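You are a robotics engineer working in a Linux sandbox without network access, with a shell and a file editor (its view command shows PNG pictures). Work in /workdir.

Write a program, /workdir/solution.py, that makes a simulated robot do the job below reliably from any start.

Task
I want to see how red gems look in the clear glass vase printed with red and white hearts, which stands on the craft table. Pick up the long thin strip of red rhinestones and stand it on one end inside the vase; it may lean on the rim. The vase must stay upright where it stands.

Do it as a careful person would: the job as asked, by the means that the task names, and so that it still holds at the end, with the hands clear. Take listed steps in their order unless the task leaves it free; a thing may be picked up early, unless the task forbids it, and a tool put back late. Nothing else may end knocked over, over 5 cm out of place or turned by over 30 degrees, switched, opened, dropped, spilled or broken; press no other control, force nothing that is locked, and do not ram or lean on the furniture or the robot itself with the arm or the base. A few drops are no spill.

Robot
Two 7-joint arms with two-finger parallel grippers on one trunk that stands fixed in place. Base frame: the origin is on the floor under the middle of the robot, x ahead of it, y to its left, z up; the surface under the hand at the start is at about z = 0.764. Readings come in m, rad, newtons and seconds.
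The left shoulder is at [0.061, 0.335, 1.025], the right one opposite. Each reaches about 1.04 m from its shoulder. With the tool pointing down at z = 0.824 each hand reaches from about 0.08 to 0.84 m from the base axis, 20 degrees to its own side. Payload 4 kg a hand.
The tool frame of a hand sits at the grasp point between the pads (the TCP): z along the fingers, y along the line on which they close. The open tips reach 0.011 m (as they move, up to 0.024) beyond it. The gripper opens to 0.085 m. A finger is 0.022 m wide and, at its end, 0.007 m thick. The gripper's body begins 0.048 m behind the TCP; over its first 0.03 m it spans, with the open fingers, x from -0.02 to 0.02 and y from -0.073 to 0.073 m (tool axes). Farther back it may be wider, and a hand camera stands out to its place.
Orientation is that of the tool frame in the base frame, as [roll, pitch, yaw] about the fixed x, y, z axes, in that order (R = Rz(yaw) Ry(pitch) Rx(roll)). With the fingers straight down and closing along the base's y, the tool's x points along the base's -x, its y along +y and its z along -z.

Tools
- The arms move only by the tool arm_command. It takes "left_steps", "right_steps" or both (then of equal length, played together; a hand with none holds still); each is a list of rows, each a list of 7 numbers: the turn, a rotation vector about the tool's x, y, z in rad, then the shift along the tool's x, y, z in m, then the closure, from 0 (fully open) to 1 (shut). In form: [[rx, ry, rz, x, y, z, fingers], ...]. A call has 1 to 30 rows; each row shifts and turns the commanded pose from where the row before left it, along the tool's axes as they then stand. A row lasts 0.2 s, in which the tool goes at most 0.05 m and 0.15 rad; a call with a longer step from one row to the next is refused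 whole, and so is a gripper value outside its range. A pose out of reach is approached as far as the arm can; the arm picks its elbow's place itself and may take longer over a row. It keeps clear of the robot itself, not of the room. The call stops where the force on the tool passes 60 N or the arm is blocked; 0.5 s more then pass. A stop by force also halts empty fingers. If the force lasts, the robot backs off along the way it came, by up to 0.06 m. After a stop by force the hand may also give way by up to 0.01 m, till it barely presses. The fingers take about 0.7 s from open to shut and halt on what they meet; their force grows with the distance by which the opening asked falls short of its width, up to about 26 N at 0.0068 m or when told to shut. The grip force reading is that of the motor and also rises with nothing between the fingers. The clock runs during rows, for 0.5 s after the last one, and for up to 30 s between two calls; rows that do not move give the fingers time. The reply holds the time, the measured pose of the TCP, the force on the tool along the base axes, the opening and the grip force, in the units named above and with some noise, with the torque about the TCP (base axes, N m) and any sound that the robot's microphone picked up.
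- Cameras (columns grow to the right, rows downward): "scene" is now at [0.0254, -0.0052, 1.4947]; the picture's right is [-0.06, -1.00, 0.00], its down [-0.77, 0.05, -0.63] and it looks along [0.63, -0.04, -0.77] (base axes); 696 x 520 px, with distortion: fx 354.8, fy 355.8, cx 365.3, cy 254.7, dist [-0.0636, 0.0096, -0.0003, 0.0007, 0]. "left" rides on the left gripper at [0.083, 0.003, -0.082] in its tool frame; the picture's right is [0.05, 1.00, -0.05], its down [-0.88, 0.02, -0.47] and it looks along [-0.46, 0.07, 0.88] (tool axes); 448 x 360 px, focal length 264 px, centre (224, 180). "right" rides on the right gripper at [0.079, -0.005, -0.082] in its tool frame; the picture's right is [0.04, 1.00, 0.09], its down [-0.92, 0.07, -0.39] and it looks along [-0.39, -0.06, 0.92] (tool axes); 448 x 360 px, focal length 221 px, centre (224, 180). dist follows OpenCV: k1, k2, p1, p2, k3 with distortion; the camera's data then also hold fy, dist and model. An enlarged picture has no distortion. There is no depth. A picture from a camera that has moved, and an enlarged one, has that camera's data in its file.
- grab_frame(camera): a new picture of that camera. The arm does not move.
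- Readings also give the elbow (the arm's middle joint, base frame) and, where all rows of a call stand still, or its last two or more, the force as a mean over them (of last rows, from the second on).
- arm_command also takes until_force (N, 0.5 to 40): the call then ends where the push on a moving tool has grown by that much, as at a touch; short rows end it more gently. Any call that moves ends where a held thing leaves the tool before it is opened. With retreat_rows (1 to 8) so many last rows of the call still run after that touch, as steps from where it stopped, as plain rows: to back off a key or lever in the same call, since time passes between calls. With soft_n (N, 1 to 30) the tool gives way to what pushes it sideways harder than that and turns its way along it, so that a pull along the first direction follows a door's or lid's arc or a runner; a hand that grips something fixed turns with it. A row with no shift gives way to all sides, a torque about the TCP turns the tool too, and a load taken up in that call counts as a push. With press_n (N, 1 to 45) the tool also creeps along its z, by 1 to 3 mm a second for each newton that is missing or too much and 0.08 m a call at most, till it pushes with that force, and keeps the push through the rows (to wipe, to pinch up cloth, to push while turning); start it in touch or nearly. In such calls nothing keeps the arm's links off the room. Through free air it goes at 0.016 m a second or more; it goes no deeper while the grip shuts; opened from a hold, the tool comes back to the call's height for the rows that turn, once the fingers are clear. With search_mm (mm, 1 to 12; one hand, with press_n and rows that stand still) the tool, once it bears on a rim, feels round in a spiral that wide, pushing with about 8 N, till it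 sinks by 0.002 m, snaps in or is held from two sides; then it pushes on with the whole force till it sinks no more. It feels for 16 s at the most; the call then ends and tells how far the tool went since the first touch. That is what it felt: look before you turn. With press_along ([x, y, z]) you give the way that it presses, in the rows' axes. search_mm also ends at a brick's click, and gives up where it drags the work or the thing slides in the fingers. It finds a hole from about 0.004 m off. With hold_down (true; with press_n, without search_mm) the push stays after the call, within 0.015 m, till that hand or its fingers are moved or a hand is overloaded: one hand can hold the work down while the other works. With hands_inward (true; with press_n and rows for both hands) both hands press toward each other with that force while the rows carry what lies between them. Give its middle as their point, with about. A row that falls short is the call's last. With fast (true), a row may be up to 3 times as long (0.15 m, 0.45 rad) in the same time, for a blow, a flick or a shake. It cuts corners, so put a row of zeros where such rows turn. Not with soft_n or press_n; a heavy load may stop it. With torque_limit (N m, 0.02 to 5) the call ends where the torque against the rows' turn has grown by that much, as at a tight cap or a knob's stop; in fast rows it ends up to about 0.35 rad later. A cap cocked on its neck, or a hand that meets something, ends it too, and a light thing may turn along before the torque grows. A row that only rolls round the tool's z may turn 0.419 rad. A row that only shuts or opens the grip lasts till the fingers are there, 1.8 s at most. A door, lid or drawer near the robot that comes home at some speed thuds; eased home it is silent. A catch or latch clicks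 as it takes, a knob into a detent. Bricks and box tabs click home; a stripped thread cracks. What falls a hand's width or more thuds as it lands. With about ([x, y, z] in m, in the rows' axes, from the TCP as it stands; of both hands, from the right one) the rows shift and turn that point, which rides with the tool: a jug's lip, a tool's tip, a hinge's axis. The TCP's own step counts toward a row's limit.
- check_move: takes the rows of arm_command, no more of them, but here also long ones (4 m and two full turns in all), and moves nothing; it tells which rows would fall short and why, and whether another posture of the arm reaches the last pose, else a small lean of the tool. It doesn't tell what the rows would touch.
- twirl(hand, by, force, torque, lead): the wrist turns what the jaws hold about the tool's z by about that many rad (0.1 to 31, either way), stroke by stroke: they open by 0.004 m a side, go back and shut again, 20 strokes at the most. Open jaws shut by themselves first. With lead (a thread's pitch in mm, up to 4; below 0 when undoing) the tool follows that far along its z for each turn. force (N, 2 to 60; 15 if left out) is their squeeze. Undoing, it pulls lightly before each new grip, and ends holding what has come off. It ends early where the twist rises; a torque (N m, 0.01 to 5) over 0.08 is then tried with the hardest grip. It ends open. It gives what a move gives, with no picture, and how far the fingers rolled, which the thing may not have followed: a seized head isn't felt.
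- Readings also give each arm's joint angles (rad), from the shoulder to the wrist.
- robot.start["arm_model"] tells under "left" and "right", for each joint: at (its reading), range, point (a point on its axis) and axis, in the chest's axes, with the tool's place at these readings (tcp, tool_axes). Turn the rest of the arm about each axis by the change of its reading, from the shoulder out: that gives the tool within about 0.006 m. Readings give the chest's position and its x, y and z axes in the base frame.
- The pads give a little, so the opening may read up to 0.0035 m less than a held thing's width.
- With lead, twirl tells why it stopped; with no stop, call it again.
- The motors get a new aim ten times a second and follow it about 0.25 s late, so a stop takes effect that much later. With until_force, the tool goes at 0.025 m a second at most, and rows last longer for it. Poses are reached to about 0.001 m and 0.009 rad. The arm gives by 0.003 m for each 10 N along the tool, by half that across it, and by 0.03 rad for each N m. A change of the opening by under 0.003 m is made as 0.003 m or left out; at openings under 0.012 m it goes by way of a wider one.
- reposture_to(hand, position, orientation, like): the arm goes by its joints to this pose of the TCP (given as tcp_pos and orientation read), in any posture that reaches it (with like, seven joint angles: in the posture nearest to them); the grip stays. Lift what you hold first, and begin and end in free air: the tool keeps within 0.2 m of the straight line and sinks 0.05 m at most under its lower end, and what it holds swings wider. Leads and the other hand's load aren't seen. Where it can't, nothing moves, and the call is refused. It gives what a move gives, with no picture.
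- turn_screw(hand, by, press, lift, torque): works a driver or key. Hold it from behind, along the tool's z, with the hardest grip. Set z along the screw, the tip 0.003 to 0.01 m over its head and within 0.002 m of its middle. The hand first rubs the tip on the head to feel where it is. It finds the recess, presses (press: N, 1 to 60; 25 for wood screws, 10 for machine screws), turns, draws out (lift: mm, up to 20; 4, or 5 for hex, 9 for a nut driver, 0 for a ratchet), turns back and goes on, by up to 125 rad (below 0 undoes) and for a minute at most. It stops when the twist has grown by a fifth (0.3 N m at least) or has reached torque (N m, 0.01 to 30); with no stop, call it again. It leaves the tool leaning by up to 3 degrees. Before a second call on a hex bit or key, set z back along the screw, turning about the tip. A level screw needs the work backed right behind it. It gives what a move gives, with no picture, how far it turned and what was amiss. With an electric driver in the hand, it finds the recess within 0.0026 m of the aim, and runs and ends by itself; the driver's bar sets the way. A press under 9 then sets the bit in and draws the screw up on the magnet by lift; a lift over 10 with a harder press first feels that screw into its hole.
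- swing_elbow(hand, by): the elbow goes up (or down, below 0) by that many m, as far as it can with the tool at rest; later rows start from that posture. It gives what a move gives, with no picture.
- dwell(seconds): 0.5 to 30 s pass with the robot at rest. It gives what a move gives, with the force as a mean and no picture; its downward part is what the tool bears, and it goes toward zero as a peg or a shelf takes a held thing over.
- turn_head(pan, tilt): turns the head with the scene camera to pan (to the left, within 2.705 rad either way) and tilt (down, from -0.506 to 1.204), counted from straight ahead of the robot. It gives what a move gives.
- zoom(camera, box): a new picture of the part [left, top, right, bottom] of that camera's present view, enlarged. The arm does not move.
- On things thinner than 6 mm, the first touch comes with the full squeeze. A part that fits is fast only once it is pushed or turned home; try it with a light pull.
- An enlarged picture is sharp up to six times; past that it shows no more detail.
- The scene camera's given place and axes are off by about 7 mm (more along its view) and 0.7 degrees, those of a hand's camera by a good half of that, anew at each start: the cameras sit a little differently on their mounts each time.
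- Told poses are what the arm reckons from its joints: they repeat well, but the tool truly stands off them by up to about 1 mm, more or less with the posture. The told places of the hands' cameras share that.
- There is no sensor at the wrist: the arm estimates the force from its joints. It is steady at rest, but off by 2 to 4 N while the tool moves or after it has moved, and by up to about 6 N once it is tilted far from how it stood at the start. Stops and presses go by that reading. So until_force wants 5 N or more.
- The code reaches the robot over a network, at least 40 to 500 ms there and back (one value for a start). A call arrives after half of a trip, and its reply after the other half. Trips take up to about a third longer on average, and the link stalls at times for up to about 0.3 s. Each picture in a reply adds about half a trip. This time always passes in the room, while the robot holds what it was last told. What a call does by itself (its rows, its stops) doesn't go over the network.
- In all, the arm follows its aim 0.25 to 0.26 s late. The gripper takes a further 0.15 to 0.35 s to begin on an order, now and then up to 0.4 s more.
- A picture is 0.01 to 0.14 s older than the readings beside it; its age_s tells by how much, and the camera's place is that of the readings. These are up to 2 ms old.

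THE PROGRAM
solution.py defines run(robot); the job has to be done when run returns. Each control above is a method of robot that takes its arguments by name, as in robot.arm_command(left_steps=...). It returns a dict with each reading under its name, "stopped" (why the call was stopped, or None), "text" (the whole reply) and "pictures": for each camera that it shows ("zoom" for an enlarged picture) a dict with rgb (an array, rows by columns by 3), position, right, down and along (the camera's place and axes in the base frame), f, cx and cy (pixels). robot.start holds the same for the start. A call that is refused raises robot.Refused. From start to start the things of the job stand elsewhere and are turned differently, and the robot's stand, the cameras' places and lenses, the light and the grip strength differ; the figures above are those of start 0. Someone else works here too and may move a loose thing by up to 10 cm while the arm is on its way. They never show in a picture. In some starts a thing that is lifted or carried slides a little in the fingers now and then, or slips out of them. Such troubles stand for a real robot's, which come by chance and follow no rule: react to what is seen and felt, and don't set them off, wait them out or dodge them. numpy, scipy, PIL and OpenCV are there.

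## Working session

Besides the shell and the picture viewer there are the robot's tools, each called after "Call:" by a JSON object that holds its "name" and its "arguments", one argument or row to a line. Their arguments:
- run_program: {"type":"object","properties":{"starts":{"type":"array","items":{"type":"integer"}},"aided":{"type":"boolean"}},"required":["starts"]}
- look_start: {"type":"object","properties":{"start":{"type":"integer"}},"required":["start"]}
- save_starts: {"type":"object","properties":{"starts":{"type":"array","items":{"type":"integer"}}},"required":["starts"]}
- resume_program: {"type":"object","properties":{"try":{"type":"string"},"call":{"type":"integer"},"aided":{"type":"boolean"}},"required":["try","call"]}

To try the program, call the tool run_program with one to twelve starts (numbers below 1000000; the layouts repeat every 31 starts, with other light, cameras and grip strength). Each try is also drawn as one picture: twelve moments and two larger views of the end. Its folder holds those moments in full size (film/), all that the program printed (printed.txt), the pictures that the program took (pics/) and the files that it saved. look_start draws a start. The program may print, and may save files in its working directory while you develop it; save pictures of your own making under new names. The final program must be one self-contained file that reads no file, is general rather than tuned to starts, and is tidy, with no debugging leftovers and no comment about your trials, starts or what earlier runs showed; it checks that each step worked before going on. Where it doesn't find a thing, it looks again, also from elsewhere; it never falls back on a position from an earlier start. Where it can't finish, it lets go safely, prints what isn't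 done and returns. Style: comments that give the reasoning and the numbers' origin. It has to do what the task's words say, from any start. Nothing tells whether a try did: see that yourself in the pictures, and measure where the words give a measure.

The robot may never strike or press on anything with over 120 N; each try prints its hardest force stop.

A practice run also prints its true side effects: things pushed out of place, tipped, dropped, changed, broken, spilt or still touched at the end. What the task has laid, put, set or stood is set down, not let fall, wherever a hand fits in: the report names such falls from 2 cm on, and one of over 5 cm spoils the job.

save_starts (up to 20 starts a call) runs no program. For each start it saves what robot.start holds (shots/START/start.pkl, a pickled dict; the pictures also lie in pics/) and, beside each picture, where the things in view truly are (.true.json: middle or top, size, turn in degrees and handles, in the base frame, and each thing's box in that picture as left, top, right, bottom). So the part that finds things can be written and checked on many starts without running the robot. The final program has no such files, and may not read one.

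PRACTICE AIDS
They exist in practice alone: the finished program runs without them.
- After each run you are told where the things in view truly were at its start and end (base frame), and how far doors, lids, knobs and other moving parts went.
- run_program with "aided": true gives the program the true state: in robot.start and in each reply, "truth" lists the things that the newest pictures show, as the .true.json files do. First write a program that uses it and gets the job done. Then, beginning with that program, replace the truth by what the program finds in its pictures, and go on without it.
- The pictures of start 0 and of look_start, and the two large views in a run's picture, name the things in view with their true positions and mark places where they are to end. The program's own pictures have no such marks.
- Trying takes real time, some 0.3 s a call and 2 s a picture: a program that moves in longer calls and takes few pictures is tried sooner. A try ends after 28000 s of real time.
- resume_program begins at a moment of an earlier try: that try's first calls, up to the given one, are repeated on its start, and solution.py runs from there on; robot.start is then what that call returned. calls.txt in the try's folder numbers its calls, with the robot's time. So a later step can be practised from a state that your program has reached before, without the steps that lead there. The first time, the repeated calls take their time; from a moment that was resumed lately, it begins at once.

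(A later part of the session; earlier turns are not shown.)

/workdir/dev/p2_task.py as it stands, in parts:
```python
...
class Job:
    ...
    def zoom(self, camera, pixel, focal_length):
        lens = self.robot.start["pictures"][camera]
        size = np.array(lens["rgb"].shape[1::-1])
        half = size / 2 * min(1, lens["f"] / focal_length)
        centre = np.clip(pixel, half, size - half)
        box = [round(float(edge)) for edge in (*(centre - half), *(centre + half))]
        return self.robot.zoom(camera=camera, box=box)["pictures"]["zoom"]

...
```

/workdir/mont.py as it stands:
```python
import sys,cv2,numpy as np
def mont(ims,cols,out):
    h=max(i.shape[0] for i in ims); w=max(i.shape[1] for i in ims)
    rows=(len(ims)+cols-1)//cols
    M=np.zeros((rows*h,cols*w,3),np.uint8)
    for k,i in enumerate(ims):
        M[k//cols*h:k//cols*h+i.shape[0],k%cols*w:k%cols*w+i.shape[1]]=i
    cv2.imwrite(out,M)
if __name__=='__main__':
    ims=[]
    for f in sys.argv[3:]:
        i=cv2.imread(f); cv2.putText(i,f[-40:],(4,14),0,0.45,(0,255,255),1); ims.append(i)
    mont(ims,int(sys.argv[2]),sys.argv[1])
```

Call:
{"name": "run_program", "arguments": {
  "starts": [124,125,126,127,128,129,130,131,132,133,135,136]
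}}

```text
start 124: the program ran to its end; ended at 97 s after 49 calls; force stops 0; side effects: none; picture: runs/016_start124/film.png
truly, at the start (base frame, m): rhinestone strip middle [0.625, -0.15, 0.765], turned 174.0 degrees; heart print vase middle [0.938, 0.011, 0.837], turned -169.0 degrees; string art plaque middle [0.702, -0.39, 0.917], turned 174.0 degrees
truly, at the end (base frame, m): rhinestone strip middle [0.931, 0.036, 0.892], turned 105.0 degrees; heart print vase middle [0.938, 0.011, 0.837], turned -169.0 degrees; gem bowl middle [0.88, 0.198, 0.803], turned -65.0 degrees; teaspoon middle [0.712, 0.234, 0.771], turned 16.0 degrees; white paper strip middle [0.698, 0.056, 0.764], its own corners [[0.647, 0.198, 0.764], [0.625, -0.076, 0.764], [0.75, -0.086, 0.764], [0.772, 0.188, 0.764]], 100% lying open; white paper sheet middle [0.782, 0.4, 0.764], its own corners [[0.638, 0.502, 0.764], [0.647, 0.286, 0.764], [0.926, 0.298, 0.764], [0.917, 0.514, 0.764]], 100% lying open; paint dish middle [0.982, 0.345, 0.777], turned -138.0 degrees; LED tea light middle [1.074, 0.264, 0.781], turned -47.0 degrees; LED tea light middle [1.06, 0.129, 0.781], turned -138.0 degrees; jar lid middle [1.13, 0.16, 0.83], turned -106.0 degrees; sponge middle [0.718, 0.576, 0.78]
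truly, parts that move: easel strut turns from 0 (shut) to 45 (open) degrees: 45.2 at the start, 45.2 to 45.2 on the way, 45.2 at the end; butterfly box flap turns from 0 (shut) to 95 (open) degrees: -0 at the start, -0 to -0 on the way, -0 at the end; butterfly box lid turns from 0 (shut) to 115 (open) degrees: -0 at the start, -0 to -0 on the way, -0 at the end
Done: the strip stands in the vase.

start 125: the program ran to its end; ended at 83 s after 37 calls; force stops 0; side effects: none; picture: runs/016_start125/film.png
truly, at the start (base frame, m): rhinestone strip middle [0.66, -0.097, 0.77], turned 179.0 degrees; heart print vase middle [0.844, -0.055, 0.842], turned -84.0 degrees; white paper strip middle [0.698, 0.124, 0.769], its own corners [[0.64, 0.264, 0.769], [0.631, -0.011, 0.769], [0.756, -0.015, 0.769], [0.765, 0.26, 0.769]], 100% lying open; string art plaque middle [0.739, -0.335, 0.929], turned 175.0 degrees
truly, at the end (base frame, m): rhinestone strip middle [0.834, -0.03, 0.898], turned 99.0 degrees; heart print vase middle [0.844, -0.055, 0.842], turned -84.0 degrees; white paper strip middle [0.698, 0.124, 0.769], its own corners [[0.64, 0.264, 0.769], [0.631, -0.011, 0.769], [0.756, -0.015, 0.769], [0.765, 0.26, 0.769]], 100% lying open; gem bowl middle [0.874, 0.254, 0.808], turned -71.0 degrees; teaspoon middle [0.726, 0.323, 0.776], turned 1.0 degrees; string art plaque middle [0.739, -0.335, 0.929], turned 175.0 degrees; butterfly box flap middle [0.763, -0.29, 0.825], turned to -0.0 degrees (shut 0.0, open 95.0); butterfly box lid middle [0.766, -0.364, 0.855], turned to -0.0 degrees (shut 0.0, open 115.0); paint brush middle [0.87, -0.225, 0.773], turned -9.0 degrees; white paper sheet middle [0.765, 0.472, 0.769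], its own corners [[0.616, 0.567, 0.769], [0.636, 0.352, 0.769], [0.914, 0.377, 0.769], [0.894, 0.592, 0.769]], 100% lying open; LED tea light middle [1.011, 0.223, 0.787], turned -99.0 degrees
truly, parts that move: easel strut turns from 0 (shut) to 45 (open) degrees: 45.2 at the start, 45.2 to 45.2 on the way, 45.2 at the end; butterfly box flap turns from 0 (shut) to 95 (open) degrees: -0 at the start, -0 to -0 on the way, -0 at the end; butterfly box lid turns from 0 (shut) to 115 (open) degrees: -0 at the start, -0 to -0 on the way, -0 at the end; rose print box flap turns from 0 (shut) to 95 (open) degrees: 0 at the start, 0 to 0 on the way, 0 at the end; bead case lid turns from 0 (shut) to 130 (open) degrees: -0 at the start, -0 to -0 on the way, -0 at the end
Done: the strip stands in the vase.

start 126: the program ran to its end; ended at 69 s after 37 calls; force stops 0; side effects: none; picture: runs/016_start126/film.png
truly, at the start (base frame, m): rhinestone strip middle [0.785, -0.186, 0.758], turned -3.0 degrees; heart print vase middle [0.911, 0.074, 0.829], turned -83.0 degrees
truly, at the end (base frame, m): rhinestone strip middle [0.903, 0.098, 0.886], turned -82.0 degrees; heart print vase middle [0.911, 0.074, 0.829], turned -83.0 degrees; teaspoon middle [0.707, 0.251, 0.764], turned 18.0 degrees; white paper sheet middle [0.741, 0.41, 0.757], its own corners [[0.593, 0.506, 0.757], [0.611, 0.29, 0.757], [0.889, 0.314, 0.757], [0.871, 0.529, 0.757]], 100% lying open; gem bowl middle [0.864, 0.21, 0.796], turned -131.0 degrees; white paper strip middle [0.671, 0.062, 0.757], its own corners [[0.614, 0.202, 0.757], [0.603, -0.073, 0.757], [0.728, -0.078, 0.757], [0.739, 0.197, 0.757]], 100% lying open; paint dish middle [0.968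, 0.306, 0.77], turned -92.0 degrees; sponge middle [0.67, 0.582, 0.773]; flat back gem middle [0.874, 0.564, 0.763], turned -45.0 degrees; large wooden heart middle [0.981, 0.434, 0.759], turned -69.0 degrees; LED tea light middle [1.017, 0.148, 0.774], turned -64.0 degrees; LED tea light middle [1.014, 0.218, 0.774], turned -109.0 degrees; flat back gem middle [0.9, 0.574, 0.763], turned -8.0 degrees; rinse cup middle [1.06, 0.348, 0.799], turned -35.0 degrees; gem tray middle [0.88, 0.589, 0.763], turned -88.0 degrees; flat back gem middle [0.905, 0.593, 0.763], turned 29.0 degrees
truly, parts that move: butterfly box flap turns from 0 (shut) to 95 (open) degrees: -0 at the start, -0 to -0 on the way, -0 at the end; butterfly box lid turns from 0 (shut) to 115 (open) degrees: -0 at the start, -0 to -0 on the way, -0 at the end; bead case lid turns from 0 (shut) to 130 (open) degrees: -0 at the start, -0 to -0 on the way, -0 at the end; rose print box flap turns from 0 (shut) to 95 (open) degrees: 0 at the start, 0 to 0 on the way, 0 at the end
Done: the strip stands in the vase.

start 127: the program ran to its end; ended at 78 s after 43 calls; force stops 0; side effects: none; picture: runs/016_start127/film.png
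truly, at the start (base frame, m): rhinestone strip middle [0.673, -0.228, 0.756], turned -1.0 degrees; heart print vase middle [0.86, -0.096, 0.827], turned -102.0 degrees
truly, at the end (base frame, m): rhinestone strip middle [0.856, -0.07, 0.883], turned -82.0 degrees; heart print vase middle [0.86, -0.096, 0.827], turned -102.0 degrees; teaspoon middle [0.788, 0.156, 0.762], turned -18.0 degrees; white paper strip middle [0.733, -0.029, 0.755], its own corners [[0.696, 0.117, 0.755], [0.648, -0.154, 0.755], [0.771, -0.176, 0.755], [0.819, 0.095, 0.755]], 100% lying open; white paper sheet middle [0.849, 0.305, 0.755], its own corners [[0.716, 0.42, 0.755], [0.704, 0.205, 0.755], [0.983, 0.19, 0.755], [0.994, 0.406, 0.755]], 100% lying open; gem bowl middle [0.932, 0.085, 0.794], turned -96.0 degrees; string art plaque middle [0.726, -0.468, 0.91], turned 154.0 degrees
truly, parts that move: easel strut turns from 0 (shut) to 45 (open) degrees: 45.2 at the start, 45.2 to 45.2 on the way, 45.2 at the end; butterfly box flap turns from 0 (shut) to 95 (open) degrees: -0 at the start, -0 to -0 on the way, -0 at the end; butterfly box lid turns from 0 (shut) to 115 (open) degrees: -0 at the start, -0 to -0 on the way, -0 at the end
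Done: the strip stands in the vase.

start 128: the program ran to its end; ended at 76 s after 33 calls; force stops 0; side effects: none; picture: runs/016_start128/film.png
truly, at the start (base frame, m): rhinestone strip middle [0.651, -0.095, 0.762], turned 29.0 degrees; heart print vase middle [0.894, 0.127, 0.833], turned 174.0 degrees; string art plaque middle [0.779, -0.279, 0.918], turned 180.0 degrees
truly, at the end (base frame, m): rhinestone strip middle [0.882, 0.149, 0.889], turned -66.0 degrees; heart print vase middle [0.894, 0.127, 0.833], turned 174.0 degrees; teaspoon middle [0.692, 0.333, 0.768], turned 13.0 degrees; gem bowl middle [0.844, 0.31, 0.8], turned -34.0 degrees; white paper strip middle [0.682, 0.159, 0.761], its own corners [[0.613, 0.293, 0.761], [0.626, 0.018, 0.761], [0.751, 0.024, 0.761], [0.738, 0.299, 0.761]], 100% lying open; white paper sheet middle [0.72, 0.511, 0.761], its own corners [[0.565, 0.593, 0.761], [0.601, 0.381, 0.761], [0.876, 0.428, 0.761], [0.839, 0.641, 0.761]], 100% lying open; paint dish middle [0.921, 0.465, 0.774], turned -102.0 degrees; LED tea light middle [0.975, 0.282, 0.778], turned -64.0 degrees; paint brush middle [0.8, -0.144, 0.765], turned -20.0 degrees; string art plaque middle [0.779, -0.279, 0.918], turned 180.0 degrees; LED tea light middle [1.033, 0.333, 0.778], turned -126.0 degrees; rinse cup middle [1.048, 0.438, 0.803], turned -46.0 degrees; sponge middle [0.635, 0.677, 0.777]
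truly, parts that move: easel strut turns from 0 (shut) to 45 (open) degrees: 45.2 at the start, 45.2 to 45.2 on the way, 45.2 at the end; butterfly box flap turns from 0 (shut) to 95 (open) degrees: -0 at the start, -0 to -0 on the way, -0 at the end; butterfly box lid turns from 0 (shut) to 115 (open) degrees: -0 at the start, -0 to -0 on the way, -0 at the end; bead case lid turns from 0 (shut) to 130 (open) degrees: -0 at the start, -0 to -0 on the way, -0 at the end
Done: the strip stands in the vase.

start 129: the program ran to its end; ended at 66 s after 33 calls; force stops 0; side effects: none; picture: runs/016_start129/film.png
truly, at the start (base frame, m): rhinestone strip middle [0.619, -0.143, 0.754], turned 12.0 degrees; heart print vase middle [0.96, -0.072, 0.826], turned -37.0 degrees
truly, at the end (base frame, m): rhinestone strip middle [0.96, -0.046, 0.882], turned -90.0 degrees; heart print vase middle [0.96, -0.072, 0.826], turned -37.0 degrees; gem bowl middle [0.859, 0.168, 0.792], turned -144.0 degrees; teaspoon middle [0.721, 0.239, 0.76], turned -4.0 degrees; paint dish middle [0.941, 0.282, 0.767], turned -122.0 degrees; jar lid middle [1.043, 0.13, 0.82], turned -85.0 degrees; LED tea light middle [0.973, 0.096, 0.771], turned -64.0 degrees; white paper strip middle [0.668, 0.04, 0.753], its own corners [[0.616, 0.182, 0.753], [0.595, -0.092, 0.753], [0.719, -0.102, 0.753], [0.741, 0.172, 0.753]], 100% lying open; white paper sheet middle [0.751, 0.384, 0.753], its own corners [[0.606, 0.486, 0.753], [0.616, 0.27, 0.753], [0.895, 0.283, 0.753], [0.885, 0.498, 0.753]], 100% lying open; pearl bead jar middle [1.043, 0.13, 0.788], turned -85.0 degrees; LED tea light middle [1.031, 0.205, 0.771], turned -49.0 degrees; nozzle cap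 middle [1.047, -0.302, 0.863], turned -98.0 degrees; paint brush middle [0.731, -0.287, 0.757], turned -33.0 degrees; rinse cup middle [1.122, 0.251, 0.796], turned -78.0 degrees; string art plaque middle [0.663, -0.403, 0.907], turned 172.0 degrees; large wooden heart middle [1.002, 0.415, 0.756], turned -105.0 degrees
truly, parts that move: butterfly box flap turns from 0 (shut) to 95 (open) degrees: -0 at the start, -0 to -0 on the way, -0 at the end; butterfly box lid turns from 0 (shut) to 115 (open) degrees: -0 at the start, -0 to -0 on the way, -0 at the end; rose print box flap turns from 0 (shut) to 95 (open) degrees: 0 at the start, 0 to 0 on the way, 0 at the end
Done: the strip stands in the vase.

start 130: the program ran to its end; ended at 79 s after 33 calls; force stops 0; side effects: none; picture: runs/016_start130/film.png
truly, at the start (base frame, m): rhinestone strip middle [0.637, -0.165, 0.759], turned -2.0 degrees; heart print vase middle [0.978, -0.098, 0.831], turned -158.0 degrees
truly, at the end (base frame, m): rhinestone strip middle [0.977, -0.072, 0.887], turned -96.0 degrees; heart print vase middle [0.978, -0.098, 0.831], turned -158.0 degrees; gem bowl middle [0.877, 0.183, 0.797], turned -142.0 degrees; teaspoon middle [0.766, 0.261, 0.765], turned 2.0 degrees; LED tea light middle [0.96, 0.098, 0.775], turned -44.0 degrees; white paper strip middle [0.702, 0.056, 0.758], its own corners [[0.649, 0.197, 0.758], [0.63, -0.077, 0.758], [0.755, -0.086, 0.758], [0.773, 0.189, 0.758]], 100% lying open; string art plaque middle [0.744, -0.402, 0.914], turned 169.0 degrees; LED tea light middle [1.069, 0.199, 0.775], turned -64.0 degrees; paint dish middle [0.991, 0.334, 0.771], turned -144.0 degrees; paint brush middle [0.823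, -0.296, 0.762], turned -13.0 degrees; nozzle cap middle [1.08, -0.299, 0.867], turned -91.0 degrees; butterfly box flap middle [0.772, -0.359, 0.814], turned to -0.0 degrees (shut 0.0, open 95.0); white paper sheet middle [0.781, 0.401, 0.758], its own corners [[0.635, 0.501, 0.758], [0.647, 0.285, 0.758], [0.926, 0.301, 0.758], [0.914, 0.516, 0.758]], 100% lying open; jar lid middle [1.15, 0.196, 0.824], turned -37.0 degrees; rinse cup middle [1.102, 0.274, 0.801], turned -64.0 degrees; pearl bead jar middle [1.15, 0.196, 0.793], turned -37.0 degrees
truly, parts that move: easel strut turns from 0 (shut) to 45 (open) degrees: 45.2 at the start, 45.2 to 45.2 on the way, 45.2 at the end; butterfly box flap turns from 0 (shut) to 95 (open) degrees: -0 at the start, -0 to -0 on the way, -0 at the end; butterfly box lid turns from 0 (shut) to 115 (open) degrees: -0 at the start, -0 to -0 on the way, -0 at the end; rose print box flap turns from 0 (shut) to 95 (open) degrees: 0 at the start, 0 to 0 on the way, 0 at the end
Done: the strip stands in the vase.

start 131: the program ran to its end; ended at 70 s after 35 calls; force stops 0; side effects: none; picture: runs/016_start131/film.png
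truly, at the start (base frame, m): rhinestone strip middle [0.639, -0.202, 0.765], turned -13.0 degrees; heart print vase middle [0.956, -0.093, 0.837], turned 89.0 degrees; string art plaque middle [0.705, -0.419, 0.925], turned 167.0 degrees; white paper strip middle [0.705, 0.028, 0.764], its own corners [[0.667, 0.174, 0.764], [0.62, -0.097, 0.764], [0.743, -0.118, 0.764], [0.79, 0.153, 0.764]], 100% lying open
truly, at the end (base frame, m): rhinestone strip middle [0.952, -0.068, 0.893], turned -86.0 degrees; heart print vase middle [0.956, -0.093, 0.837], turned 89.0 degrees; gem bowl middle [0.911, 0.152, 0.803], turned -89.0 degrees; teaspoon middle [0.79, 0.226, 0.771], turned -4.0 degrees; white paper strip middle [0.705, 0.028, 0.764], its own corners [[0.667, 0.174, 0.764], [0.62, -0.097, 0.764], [0.743, -0.118, 0.764], [0.79, 0.153, 0.764]], 100% lying open; white paper sheet middle [0.819, 0.364, 0.764], its own corners [[0.685, 0.478, 0.764], [0.675, 0.262, 0.764], [0.953, 0.249, 0.764], [0.964, 0.465, 0.764]], 100% lying open; LED tea light middle [1.008, 0.059, 0.781], turned -48.0 degrees; paint dish middle [1.054, 0.238, 0.777], turned -132.0 degrees; LED tea light middle [1.084, 0.135, 0.781], turned -53.0 degrees; string art plaque middle [0.705, -0.419, 0.925], turned 167.0 degrees; jar lid middle [1.15, 0.079, 0.83], turned -72.0 degrees; butterfly box flap middle [0.734, -0.379, 0.82], turned to -0.0 degrees (shut 0.0, open 95.0); paint brush middle [0.727, -0.345, 0.768], turned -2.0 degrees
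truly, parts that move: easel strut turns from 0 (shut) to 45 (open) degrees: 45.2 at the start, 45.2 to 45.2 on the way, 45.2 at the end; butterfly box flap turns from 0 (shut) to 95 (open) degrees: -0 at the start, -0 to -0 on the way, -0 at the end; butterfly box lid turns from 0 (shut) to 115 (open) degrees: -0 at the start, -0 to -0 on the way, -0 at the end; rose print box flap turns from 0 (shut) to 95 (open) degrees: 0 at the start, 0 to 0 on the way, 0 at the end
Done: the strip stands in the vase.

start 132: the program ran to its end; ended at 73 s after 33 calls; force stops 0; side effects: none; picture: runs/016_start132/film.png
truly, at the start (base frame, m): rhinestone strip middle [0.586, -0.18, 0.753], turned 168.0 degrees; heart print vase middle [0.903, -0.24, 0.825], turned 153.0 degrees; string art plaque middle [0.644, -0.448, 0.907], turned 167.0 degrees; easel strut middle [0.635, -0.484, 0.884], turned to 45.2 degrees (shut 0.0, open 45.0); butterfly box lid middle [0.665, -0.48, 0.838], turned to -0.0 degrees (shut 0.0, open 115.0); butterfly box flap middle [0.673, -0.406, 0.808], turned to -0.0 degrees (shut 0.0, open 95.0)
truly, at the end (base frame, m): rhinestone strip middle [0.909, -0.215, 0.881], turned 71.0 degrees; heart print vase middle [0.903, -0.24, 0.825], turned 153.0 degrees; string art plaque middle [0.644, -0.448, 0.907], turned 167.0 degrees; butterfly box flap middle [0.673, -0.406, 0.808], turned to -0.0 degrees (shut 0.0, open 95.0); gem bowl middle [0.85, 0.106, 0.791], turned -147.0 degrees; paint brush middle [0.682, -0.341, 0.756], turned 6.0 degrees; teaspoon middle [0.725, 0.182, 0.759], turned 13.0 degrees; white paper strip middle [0.646, 0.001, 0.752], its own corners [[0.609, 0.147, 0.752], [0.561, -0.124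, 0.752], [0.684, -0.146, 0.752], [0.732, 0.125, 0.752]], 100% lying open; nozzle cap middle [1.01, -0.378, 0.862], turned -90.0 degrees; butterfly box lid middle [0.665, -0.48, 0.838], turned to -0.0 degrees (shut 0.0, open 115.0); round bead case middle [0.812, -0.533, 0.894], turned -96.0 degrees; bead case lid middle [0.809, -0.557, 0.914], turned to -0.0 degrees (shut 0.0, open 130.0); wild flower box lid middle [0.925, -0.542, 0.931], turned 174.0 degrees; rose print box flap middle [0.962, -0.448, 0.825], turned to 0.0 degrees (shut 0.0, open 95.0); bottle cap middle [1.019, -0.489, 0.939], turned -132.0 degrees; glue bottle middle [1.01, -0.378, 0.804], turned -90.0 degrees
truly, parts that move: easel strut turns from 0 (shut) to 45 (open) degrees: 45.2 at the start, 45.2 to 45.2 on the way, 45.2 at the end; butterfly box lid turns from 0 (shut) to 115 (open) degrees: -0 at the start, -0 to -0 on the way, -0 at the end; butterfly box flap turns from 0 (shut) to 95 (open) degrees: -0 at the start, -0 to -0 on the way, -0 at the end; bead case lid turns from 0 (shut) to 130 (open) degrees: -0 at the start, -0 to -0 on the way, -0 at the end; rose print box flap turns from 0 (shut) to 95 (open) degrees: 0 at the start, 0 to 0 on the way, 0 at the end; rose print box lid turns from 0 (shut) to 115 (open) degrees: -0 at the start, -0 to -0 on the way, -0 at the end
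Done: the strip stands in the vase.

start 133: the program ran to its end; ended at 87 s after 37 calls; force stops 0; side effects: none; picture: runs/016_start133/film.png
truly, at the start (base frame, m): rhinestone strip middle [0.83, -0.114, 0.759], turned 174.0 degrees; heart print vase middle [0.913, 0.035, 0.831], turned -58.0 degrees; string art plaque middle [0.739, -0.365, 0.911], turned 173.0 degrees
truly, at the end (base frame, m): rhinestone strip middle [0.909, 0.06, 0.887], turned 99.0 degrees; heart print vase middle [0.913, 0.035, 0.831], turned -58.0 degrees; gem bowl middle [0.876, 0.213, 0.797], turned -84.0 degrees; teaspoon middle [0.741, 0.278, 0.765], turned 10.0 degrees; white paper strip middle [0.696, 0.082, 0.758], its own corners [[0.644, 0.224, 0.758], [0.624, -0.051, 0.758], [0.748, -0.06, 0.758], [0.769, 0.214, 0.758]], 100% lying open; white paper sheet middle [0.778, 0.427, 0.758], its own corners [[0.633, 0.528, 0.758], [0.644, 0.312, 0.758], [0.922, 0.325, 0.758], [0.912, 0.541, 0.758]], 100% lying open; paint dish middle [0.97, 0.325, 0.771], turned -117.0 degrees; LED tea light middle [1.007, 0.141, 0.776], turned -87.0 degrees; rinse cup middle [1.074, 0.342, 0.801], turned -54.0 degrees; paint brush middle [0.827, -0.241, 0.762], turned -25.0 degrees; LED tea light middle [1.067, 0.233, 0.776], turned -99.0 degrees; jar lid middle [1.112, 0.165, 0.825], turned -115.0 degrees; string art plaque middle [0.739, -0.365, 0.911], turned 173.0 degrees
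truly, parts that move: butterfly box flap turns from 0 (shut) to 95 (open) degrees: -0 at the start, -0 to -0 on the way, -0 at the end; butterfly box lid turns from 0 (shut) to 115 (open) degrees: -0 at the start, -0 to -0 on the way, -0 at the end; bead case lid turns from 0 (shut) to 130 (open) degrees: -0 at the start, -0 to -0 on the way, -0 at the end; rose print box flap turns from 0 (shut) to 95 (open) degrees: 0 at the start, 0 to 0 on the way, 0 at the end
Done: the strip stands in the vase.

start 135: the program ran to its end; ended at 89 s after 41 calls; force stops 0; side effects: none; picture: runs/016_start135/film.png
truly, at the start (base frame, m): rhinestone strip middle [0.587, -0.127, 0.753], turned -41.0 degrees; heart print vase middle [0.86, -0.109, 0.824], turned 79.0 degrees; white paper strip middle [0.603, 0.121, 0.752], its own corners [[0.537, 0.257, 0.752], [0.545, -0.018, 0.752], [0.67, -0.015, 0.752], [0.662, 0.26, 0.752]], 100% lying open; string art plaque middle [0.691, -0.319, 0.906], turned 179.0 degrees; easel strut middle [0.69, -0.355, 0.883], turned to 45.2 degrees (shut 0.0, open 45.0)
truly, at the end (base frame, m): rhinestone strip middle [0.858, -0.083, 0.88], turned -88.0 degrees; heart print vase middle [0.86, -0.109, 0.824], turned 79.0 degrees; string art plaque middle [0.691, -0.319, 0.906], turned 179.0 degrees; white paper strip middle [0.603, 0.121, 0.752], its own corners [[0.537, 0.257, 0.752], [0.545, -0.018, 0.752], [0.67, -0.015, 0.752], [0.662, 0.26, 0.752]], 100% lying open; gem bowl middle [0.78, 0.275, 0.791], turned -51.0 degrees; butterfly box flap middle [0.712, -0.272, 0.807], turned to -0.0 degrees (shut 0.0, open 95.0); paint brush middle [0.768, -0.195, 0.755], turned -5.0 degrees; teaspoon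 middle [0.648, 0.331, 0.758], turned 8.0 degrees; butterfly box lid middle [0.719, -0.346, 0.837], turned to -0.0 degrees (shut 0.0, open 115.0); round bead case middle [0.873, -0.368, 0.891], turned -84.0 degrees; bead case lid middle [0.875, -0.391, 0.909], turned to -0.0 degrees (shut 0.0, open 130.0); nozzle cap middle [1.025, -0.166, 0.861], turned -56.0 degrees; LED tea light middle [0.934, 0.194, 0.769], turned -49.0 degrees; butterfly box middle [0.719, -0.345, 0.793], turned -174.0 degrees; wild flower box lid middle [0.985, -0.355, 0.927], turned -174.0 degrees; rose print box flap middle [1.003, -0.255, 0.824], turned to 0.0 degrees (shut 0.0, open 95.0)
truly, parts that move: easel strut turns from 0 (shut) to 45 (open) degrees: 45.2 at the start, 45.2 to 45.2 on the way, 45.2 at the end; butterfly box flap turns from 0 (shut) to 95 (open) degrees: -0 at the start, -0 to -0 on the way, -0 at the end; butterfly box lid turns from 0 (shut) to 115 (open) degrees: -0 at the start, -0 to -0 on the way, -0 at the end; bead case lid turns from 0 (shut) to 130 (open) degrees: -0 at the start, -0 to -0 on the way, -0 at the end; rose print box flap turns from 0 (shut) to 95 (open) degrees: 0 at the start, 0 to 0 on the way, 0 at the end; rose print box lid turns from 0 (shut) to 115 (open) degrees: -0 at the start, -0 to -0 on the way, -0 at the end
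Done: the strip stands in the vase.

start 136: the program ran to its end; ended at 76 s after 36 calls; force stops 0; side effects: none; picture: runs/016_start136/film.png
truly, at the start (base frame, m): rhinestone strip middle [0.601, -0.093, 0.751], turned 165.0 degrees; heart print vase middle [0.95, 0.11, 0.823], turned -28.0 degrees
truly, at the end (base frame, m): rhinestone strip middle [0.939, 0.133, 0.879], turned 112.0 degrees; heart print vase middle [0.95, 0.11, 0.823], turned -28.0 degrees; gem bowl middle [0.83, 0.273, 0.789], turned -56.0 degrees; teaspoon middle [0.687, 0.341, 0.757], turned -1.0 degrees; paint dish middle [0.92, 0.427, 0.764], turned -97.0 degrees; white paper sheet middle [0.707, 0.484, 0.75], its own corners [[0.556, 0.574, 0.75], [0.582, 0.359, 0.75], [0.859, 0.394, 0.75], [0.832, 0.608, 0.75]], 100% lying open; LED tea light middle [0.946, 0.229, 0.768], turned -75.0 degrees; jar lid middle [1.041, 0.268, 0.817], turned -142.0 degrees; LED tea light middle [0.993, 0.339, 0.768], turned -54.0 degrees; white paper strip middle [0.652, 0.134, 0.75], its own corners [[0.589, 0.271, 0.75], [0.59, -0.004, 0.75], [0.715, -0.004, 0.75], [0.714, 0.271, 0.75]], 100% lying open; pearl bead jar middle [1.041, 0.268, 0.785], turned -142.0 degrees; large wooden heart middle [0.953, 0.532, 0.753], turned -94.0 degrees; rinse cup middle [1.083, 0.387, 0.793], turned -81.0 degrees; flat back gem middle [0.834, 0.643, 0.756], turned -43.0 degrees; flat back gem middle [0.815, 0.659, 0.756], turned 142.0 degrees; gem tray middle [0.839, 0.669, 0.756], turned -86.0 degrees
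truly, parts that move: easel strut turns from 0 (shut) to 45 (open) degrees: 45.2 at the start, 45.2 to 45.2 on the way, 45.2 at the end; butterfly box flap turns from 0 (shut) to 95 (open) degrees: -0 at the start, -0 to -0 on the way, -0 at the end; butterfly box lid turns from 0 (shut) to 115 (open) degrees: -0 at the start, -0 to -0 on the way, -0 at the end
Done: the strip stands in the vase.
```

View /workdir/runs/016_start124/film.png

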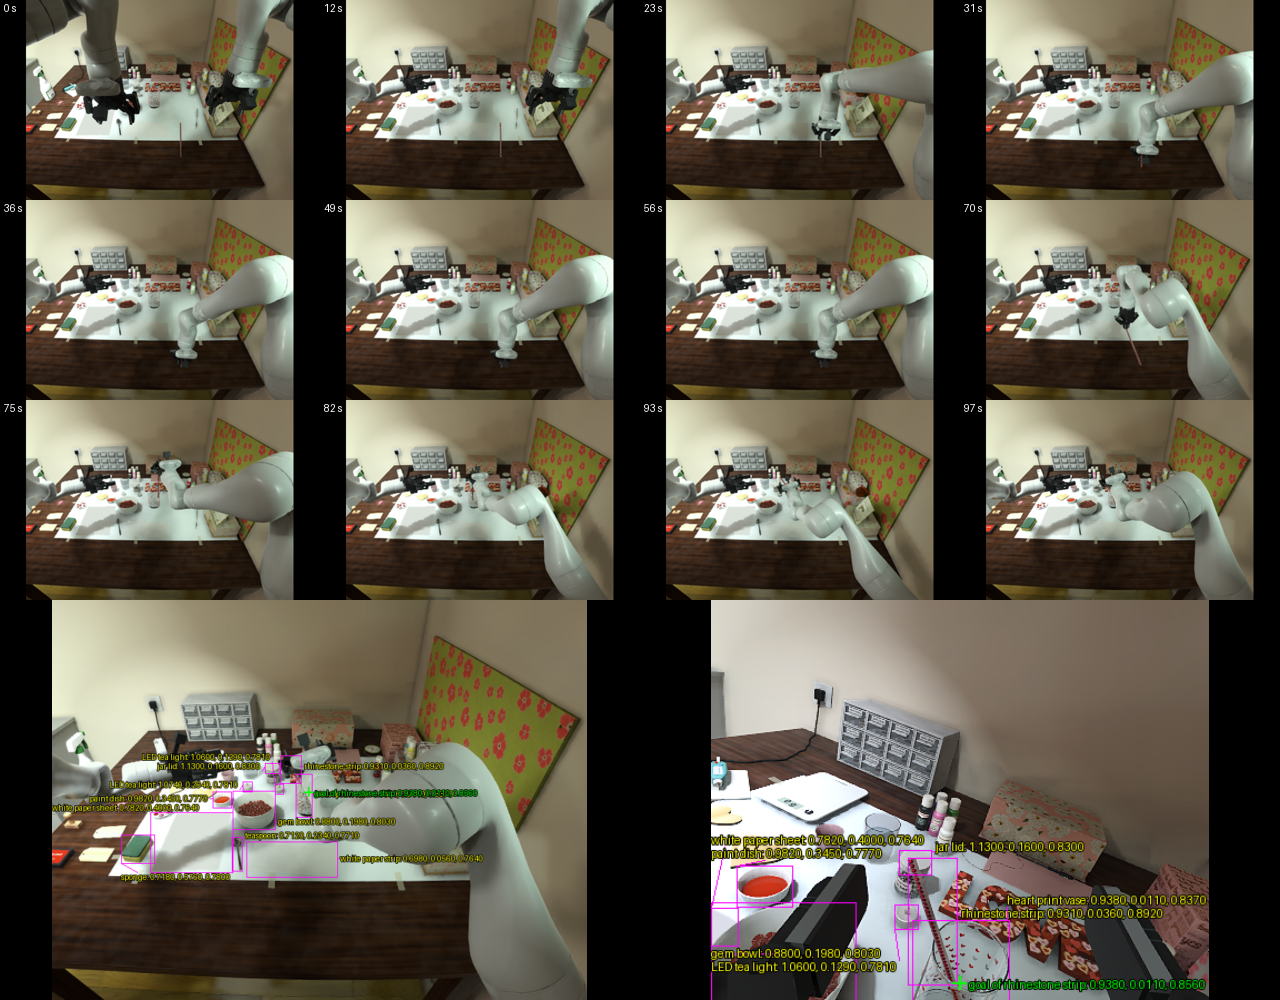

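Call:
{"name": "run_program", "arguments": {
  "starts": [16,17,18,19,20]
}}

```text
start 16: the program ran to its end; ended at 76 s after 36 calls; force stops 0; side effects: none; picture: runs/017_start16/film.png
truly, at the start (base frame, m): rhinestone strip middle [0.659, -0.076, 0.756], turned 178.0 degrees; heart print vase middle [1.02, -0.061, 0.828], turned 123.0 degrees; string art plaque middle [0.763, -0.301, 0.913], turned 162.0 degrees
truly, at the end (base frame, m): rhinestone strip middle [1.014, -0.036, 0.884], turned 97.0 degrees; heart print vase middle [1.02, -0.061, 0.828], turned 123.0 degrees; gem bowl middle [0.868, 0.26, 0.794], turned -85.0 degrees; teaspoon middle [0.729, 0.287, 0.762], turned 23.0 degrees; string art plaque middle [0.763, -0.301, 0.913], turned 162.0 degrees; white paper strip middle [0.695, 0.11, 0.755], its own corners [[0.63, 0.246, 0.755], [0.635, -0.029, 0.755], [0.76, -0.027, 0.755], [0.755, 0.248, 0.755]], 100% lying open; LED tea light middle [1.03, 0.192, 0.772], turned -97.0 degrees; LED tea light middle [1.029, 0.281, 0.772], turned -96.0 degrees; butterfly box flap middle [0.796, -0.263, 0.811], turned to -0.0 degrees (shut 0.0, open 95.0); paint brush middle [0.859, -0.213, 0.759], turned 5.0 degrees; paint dish middle [0.94, 0.392, 0.768], turned -95.0 degrees; rinse cup middle [1.067, 0.362, 0.798], turned -66.0 degrees; nozzle cap middle [1.146, -0.213, 0.865], turned -92.0 degrees; butterfly box lid middle [0.782, -0.336, 0.841], turned to -0.0 degrees (shut 0.0, open 115.0); round bead case middle [0.959, -0.382, 0.896], turned -85.0 degrees; jar lid middle [1.16, 0.301, 0.822], turned -104.0 degrees
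truly, parts that move: easel strut turns from 0 (shut) to 45 (open) degrees: 45.2 at the start, 45.2 to 45.2 on the way, 45.2 at the end; butterfly box flap turns from 0 (shut) to 95 (open) degrees: -0 at the start, -0 to -0 on the way, -0 at the end; butterfly box lid turns from 0 (shut) to 115 (open) degrees: -0 at the start, -0 to -0 on the way, -0 at the end; bead case lid turns from 0 (shut) to 130 (open) degrees: -0 at the start, -0 to -0 on the way, -0 at the end; rose print box flap turns from 0 (shut) to 95 (open) degrees: 0 at the start, 0 to 0 on the way, 0 at the end; rose print box lid turns from 0 (shut) to 115 (open) degrees: -0 at the start, -0 to -0 on the way, -0 at the end
Done: the strip stands in the vase.

start 17: the program ran to its end; ended at 79 s after 33 calls; force stops 0; side effects: none; picture: runs/017_start17/film.png
truly, at the start (base frame, m): rhinestone strip middle [0.639, -0.227, 0.757], turned 42.0 degrees; heart print vase middle [0.837, -0.052, 0.828], turned -178.0 degrees; white paper strip middle [0.705, 0.01, 0.756], its own corners [[0.66, 0.154, 0.756], [0.625, -0.118, 0.756], [0.749, -0.134, 0.756], [0.784, 0.138, 0.756]], 100% lying open; string art plaque middle [0.687, -0.454, 0.912], turned 173.0 degrees
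truly, at the end (base frame, m): rhinestone strip middle [0.836, -0.026, 0.884], turned -87.0 degrees; heart print vase middle [0.837, -0.052, 0.828], turned -178.0 degrees; white paper strip middle [0.705, 0.01, 0.756], its own corners [[0.66, 0.154, 0.756], [0.625, -0.118, 0.756], [0.749, -0.134, 0.756], [0.784, 0.138, 0.756]], 100% lying open; teaspoon middle [0.782, 0.211, 0.763], turned -1.0 degrees; white paper sheet middle [0.805, 0.35, 0.756], its own corners [[0.666, 0.458, 0.756], [0.665, 0.242, 0.756], [0.944, 0.241, 0.756], [0.945, 0.457, 0.756]], 100% lying open; gem bowl middle [0.894, 0.128, 0.795], turned -110.0 degrees; sponge middle [0.75, 0.528, 0.772]
truly, parts that move: butterfly box flap turns from 0 (shut) to 95 (open) degrees: -0 at the start, -0 to -0 on the way, -0 at the end; butterfly box lid turns from 0 (shut) to 115 (open) degrees: -0 at the start, -0 to -0 on the way, -0 at the end; bead case lid turns from 0 (shut) to 130 (open) degrees: -0 at the start, -0 to -0 on the way, -0 at the end
Done: the strip stands in the vase.

start 18: the program ran to its end; ended at 103 s after 46 calls; force stops 0; side effects: none; picture: runs/017_start18/film.png
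truly, at the start (base frame, m): rhinestone strip middle [0.703, -0.106, 0.763], turned -175.0 degrees; heart print vase middle [0.932, -0.004, 0.834], turned 40.0 degrees; white paper strip middle [0.726, 0.073, 0.762], its own corners [[0.67, 0.213, 0.762], [0.658, -0.062, 0.762], [0.783, -0.067, 0.762], [0.795, 0.208, 0.762]], 100% lying open
truly, at the end (base frame, m): rhinestone strip middle [0.922, 0.02, 0.89], turned 103.0 degrees; heart print vase middle [0.932, -0.004, 0.834], turned 40.0 degrees; teaspoon middle [0.786, 0.262, 0.769], turned 20.0 degrees; gem bowl middle [0.915, 0.203, 0.801], turned -45.0 degrees; white paper strip middle [0.726, 0.073, 0.762], its own corners [[0.67, 0.213, 0.762], [0.658, -0.062, 0.762], [0.783, -0.067, 0.762], [0.795, 0.208, 0.762]], 100% lying open; white paper sheet middle [0.797, 0.42, 0.762], its own corners [[0.649, 0.517, 0.762], [0.667, 0.301, 0.762], [0.945, 0.323, 0.762], [0.928, 0.539, 0.762]], 100% lying open; paint dish middle [0.988, 0.335, 0.775], turned -96.0 degrees; string art plaque middle [0.761, -0.368, 0.918], turned 176.0 degrees; butterfly box flap middle [0.784, -0.322, 0.817], turned to -0.0 degrees (shut 0.0, open 95.0); LED tea light middle [1.038, 0.138, 0.779], turned -122.0 degrees; paint brush middle [0.796, -0.278, 0.766], turned -4.0 degrees
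truly, parts that move: easel strut turns from 0 (shut) to 45 (open) degrees: 45.2 at the start, 45.2 to 45.2 on the way, 45.2 at the end; butterfly box flap turns from 0 (shut) to 95 (open) degrees: -0 at the start, -0 to -0 on the way, -0 at the end; butterfly box lid turns from 0 (shut) to 115 (open) degrees: -0 at the start, -0 to -0 on the way, -0 at the end; bead case lid turns from 0 (shut) to 130 (open) degrees: -0 at the start, -0 to -0 on the way, -0 at the end; rose print box flap turns from 0 (shut) to 95 (open) degrees: 0 at the start, 0 to 0 on the way, 0 at the end
Setback: the strip does not lie between the fingers.
Done: the strip stands in the vase.

start 19: the program ran to its end; ended at 75 s after 37 calls; force stops 0; side effects: none; picture: runs/017_start19/film.png
truly, at the start (base frame, m): rhinestone strip middle [0.553, -0.277, 0.758], turned 154.0 degrees; heart print vase middle [0.899, -0.137, 0.83], turned 143.0 degrees; string art plaque middle [0.615, -0.446, 0.91], turned 168.0 degrees; easel strut middle [0.607, -0.481, 0.888], turned to 45.2 degrees (shut 0.0, open 45.0); butterfly box lid middle [0.637, -0.477, 0.843], turned to -0.0 degrees (shut 0.0, open 115.0); butterfly box flap middle [0.643, -0.403, 0.813], turned to -0.0 degrees (shut 0.0, open 95.0); butterfly box middle [0.638, -0.476, 0.799], turned 175.0 degrees; paint brush middle [0.675, -0.348, 0.761], turned -17.0 degrees
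truly, at the end (base frame, m): rhinestone strip middle [0.896, -0.112, 0.886], turned 91.0 degrees; heart print vase middle [0.899, -0.137, 0.83], turned 143.0 degrees; gem bowl middle [0.818, 0.084, 0.796], turned -139.0 degrees; teaspoon middle [0.704, 0.162, 0.764], turned 7.0 degrees; white paper strip middle [0.627, -0.023, 0.757], its own corners [[0.591, 0.124, 0.757], [0.541, -0.147, 0.757], [0.664, -0.169, 0.757], [0.714, 0.101, 0.757]], 100% lying open; white paper sheet middle [0.745, 0.311, 0.757], its own corners [[0.613, 0.427, 0.757], [0.6, 0.212, 0.757], [0.878, 0.195, 0.757], [0.891, 0.411, 0.757]], 100% lying open; LED tea light middle [0.913, -0.006, 0.775], turned -128.0 degrees; paint dish middle [0.946, 0.174, 0.771], turned -133.0 degrees; string art plaque middle [0.615, -0.446, 0.91], turned 168.0 degrees; LED tea light middle [1.003, 0.098, 0.775], turned -142.0 degrees; paint brush middle [0.674, -0.35, 0.761], turned -15.0 degrees; butterfly box flap middle [0.643, -0.403, 0.813], turned to -0.0 degrees (shut 0.0, open 95.0); rinse cup middle [1.051, 0.193, 0.8], turned -127.0 degrees
truly, parts that move: easel strut turns from 0 (shut) to 45 (open) degrees: 45.2 at the start, 45.2 to 45.2 on the way, 45.2 at the end; butterfly box lid turns from 0 (shut) to 115 (open) degrees: -0 at the start, -0 to -0 on the way, -0 at the end; butterfly box flap turns from 0 (shut) to 95 (open) degrees: -0 at the start, -0 to -0 on the way, -0 at the end; rose print box flap turns from 0 (shut) to 95 (open) degrees: 0 at the start, 0 to 0 on the way, 0 at the end
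Done: the strip stands in the vase.

start 20: the program ran to its end; ended at 84 s after 35 calls; force stops 0; side effects: none; picture: runs/017_start20/film.png
truly, at the start (base frame, m): rhinestone strip middle [0.644, -0.178, 0.766], turned -3.0 degrees; heart print vase middle [0.883, -0.131, 0.837], turned 43.0 degrees; white paper strip middle [0.675, 0.038, 0.764], its own corners [[0.629, 0.182, 0.764], [0.596, -0.091, 0.764], [0.72, -0.106, 0.764], [0.753, 0.167, 0.764]], 100% lying open; string art plaque middle [0.695, -0.393, 0.922], turned 163.0 degrees
truly, at the end (base frame, m): rhinestone strip middle [0.879, -0.098, 0.902], turned -101.0 degrees; heart print vase middle [0.883, -0.131, 0.837], turned 43.0 degrees; gem bowl middle [0.861, 0.16, 0.804], turned -126.0 degrees; white paper strip middle [0.675, 0.038, 0.764], its own corners [[0.629, 0.182, 0.764], [0.596, -0.091, 0.764], [0.72, -0.106, 0.764], [0.753, 0.167, 0.764]], 100% lying open; teaspoon middle [0.711, 0.227, 0.771], turned 8.0 degrees; string art plaque middle [0.695, -0.393, 0.922], turned 163.0 degrees; butterfly box flap middle [0.727, -0.354, 0.82], turned to -0.0 degrees (shut 0.0, open 95.0); LED tea light middle [0.975, 0.089, 0.782], turned -127.0 degrees; white paper sheet middle [0.772, 0.379, 0.764], its own corners [[0.632, 0.487, 0.764], [0.633, 0.271, 0.764], [0.912, 0.271, 0.764], [0.911, 0.487, 0.764]], 100% lying open; paint dish middle [0.975, 0.234, 0.778], turned -71.0 degrees; paint brush middle [0.755, -0.335, 0.768], turned -11.0 degrees; jar lid middle [1.057, 0.097, 0.831], turned -42.0 degrees; butterfly box lid middle [0.714, -0.427, 0.85], turned to -0.0 degrees (shut 0.0, open 115.0); pearl bead jar middle [1.057, 0.097, 0.799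], turned -42.0 degrees
truly, parts that move: easel strut turns from 0 (shut) to 45 (open) degrees: 45.2 at the start, 45.2 to 45.2 on the way, 45.2 at the end; butterfly box flap turns from 0 (shut) to 95 (open) degrees: -0 at the start, -0 to -0 on the way, -0 at the end; butterfly box lid turns from 0 (shut) to 115 (open) degrees: -0 at the start, -0 to -0 on the way, -0 at the end; bead case lid turns from 0 (shut) to 130 (open) degrees: -0 at the start, -0 to -0 on the way, -0 at the end; rose print box flap turns from 0 (shut) to 95 (open) degrees: 0 at the start, 0 to 0 on the way, 0 at the end
Done: the strip stands in the vase.
```

```bash
cd /workdir && cat runs/017_start20/calls.txt | tail -14; ls runs/017_start20/pics/*zoom.png; python3 - <<'E'
import glob,cv2
from mont import mont
fs=sorted(glob.glob('runs/017_start20/pics/*zoom.png'))[-3:]+sorted(glob.glob('runs/017_start19/pics/*zoom.png'))[-1:]
mont([cv2.resize(cv2.imread(f)[60:330,110:290],None,fx=2.2,fy=2.2,interpolation=cv2.INTER_CUBIC) for f in fs],4,'pics/s20.png')
E
```

```text
22 61.2 s arm_command
23 65.1 s arm_command
24 65.2 s zoom
25 67.3 s arm_command
26 67.4 s zoom
27 70.1 s arm_command
28 70.2 s zoom
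29 75.1 s arm_command
30 76.0 s arm_command
31 78.0 s arm_command
32 80.5 s arm_command
33 82.5 s arm_command
34 83.7 s arm_command
35 83.9 s zoom
runs/017_start20/pics/001_zoom.png
runs/017_start20/pics/005_zoom.png
runs/017_start20/pics/031_zoom.png
runs/017_start20/pics/033_zoom.png
runs/017_start20/pics/035_zoom.png
runs/017_start20/pics/045_zoom.png
```

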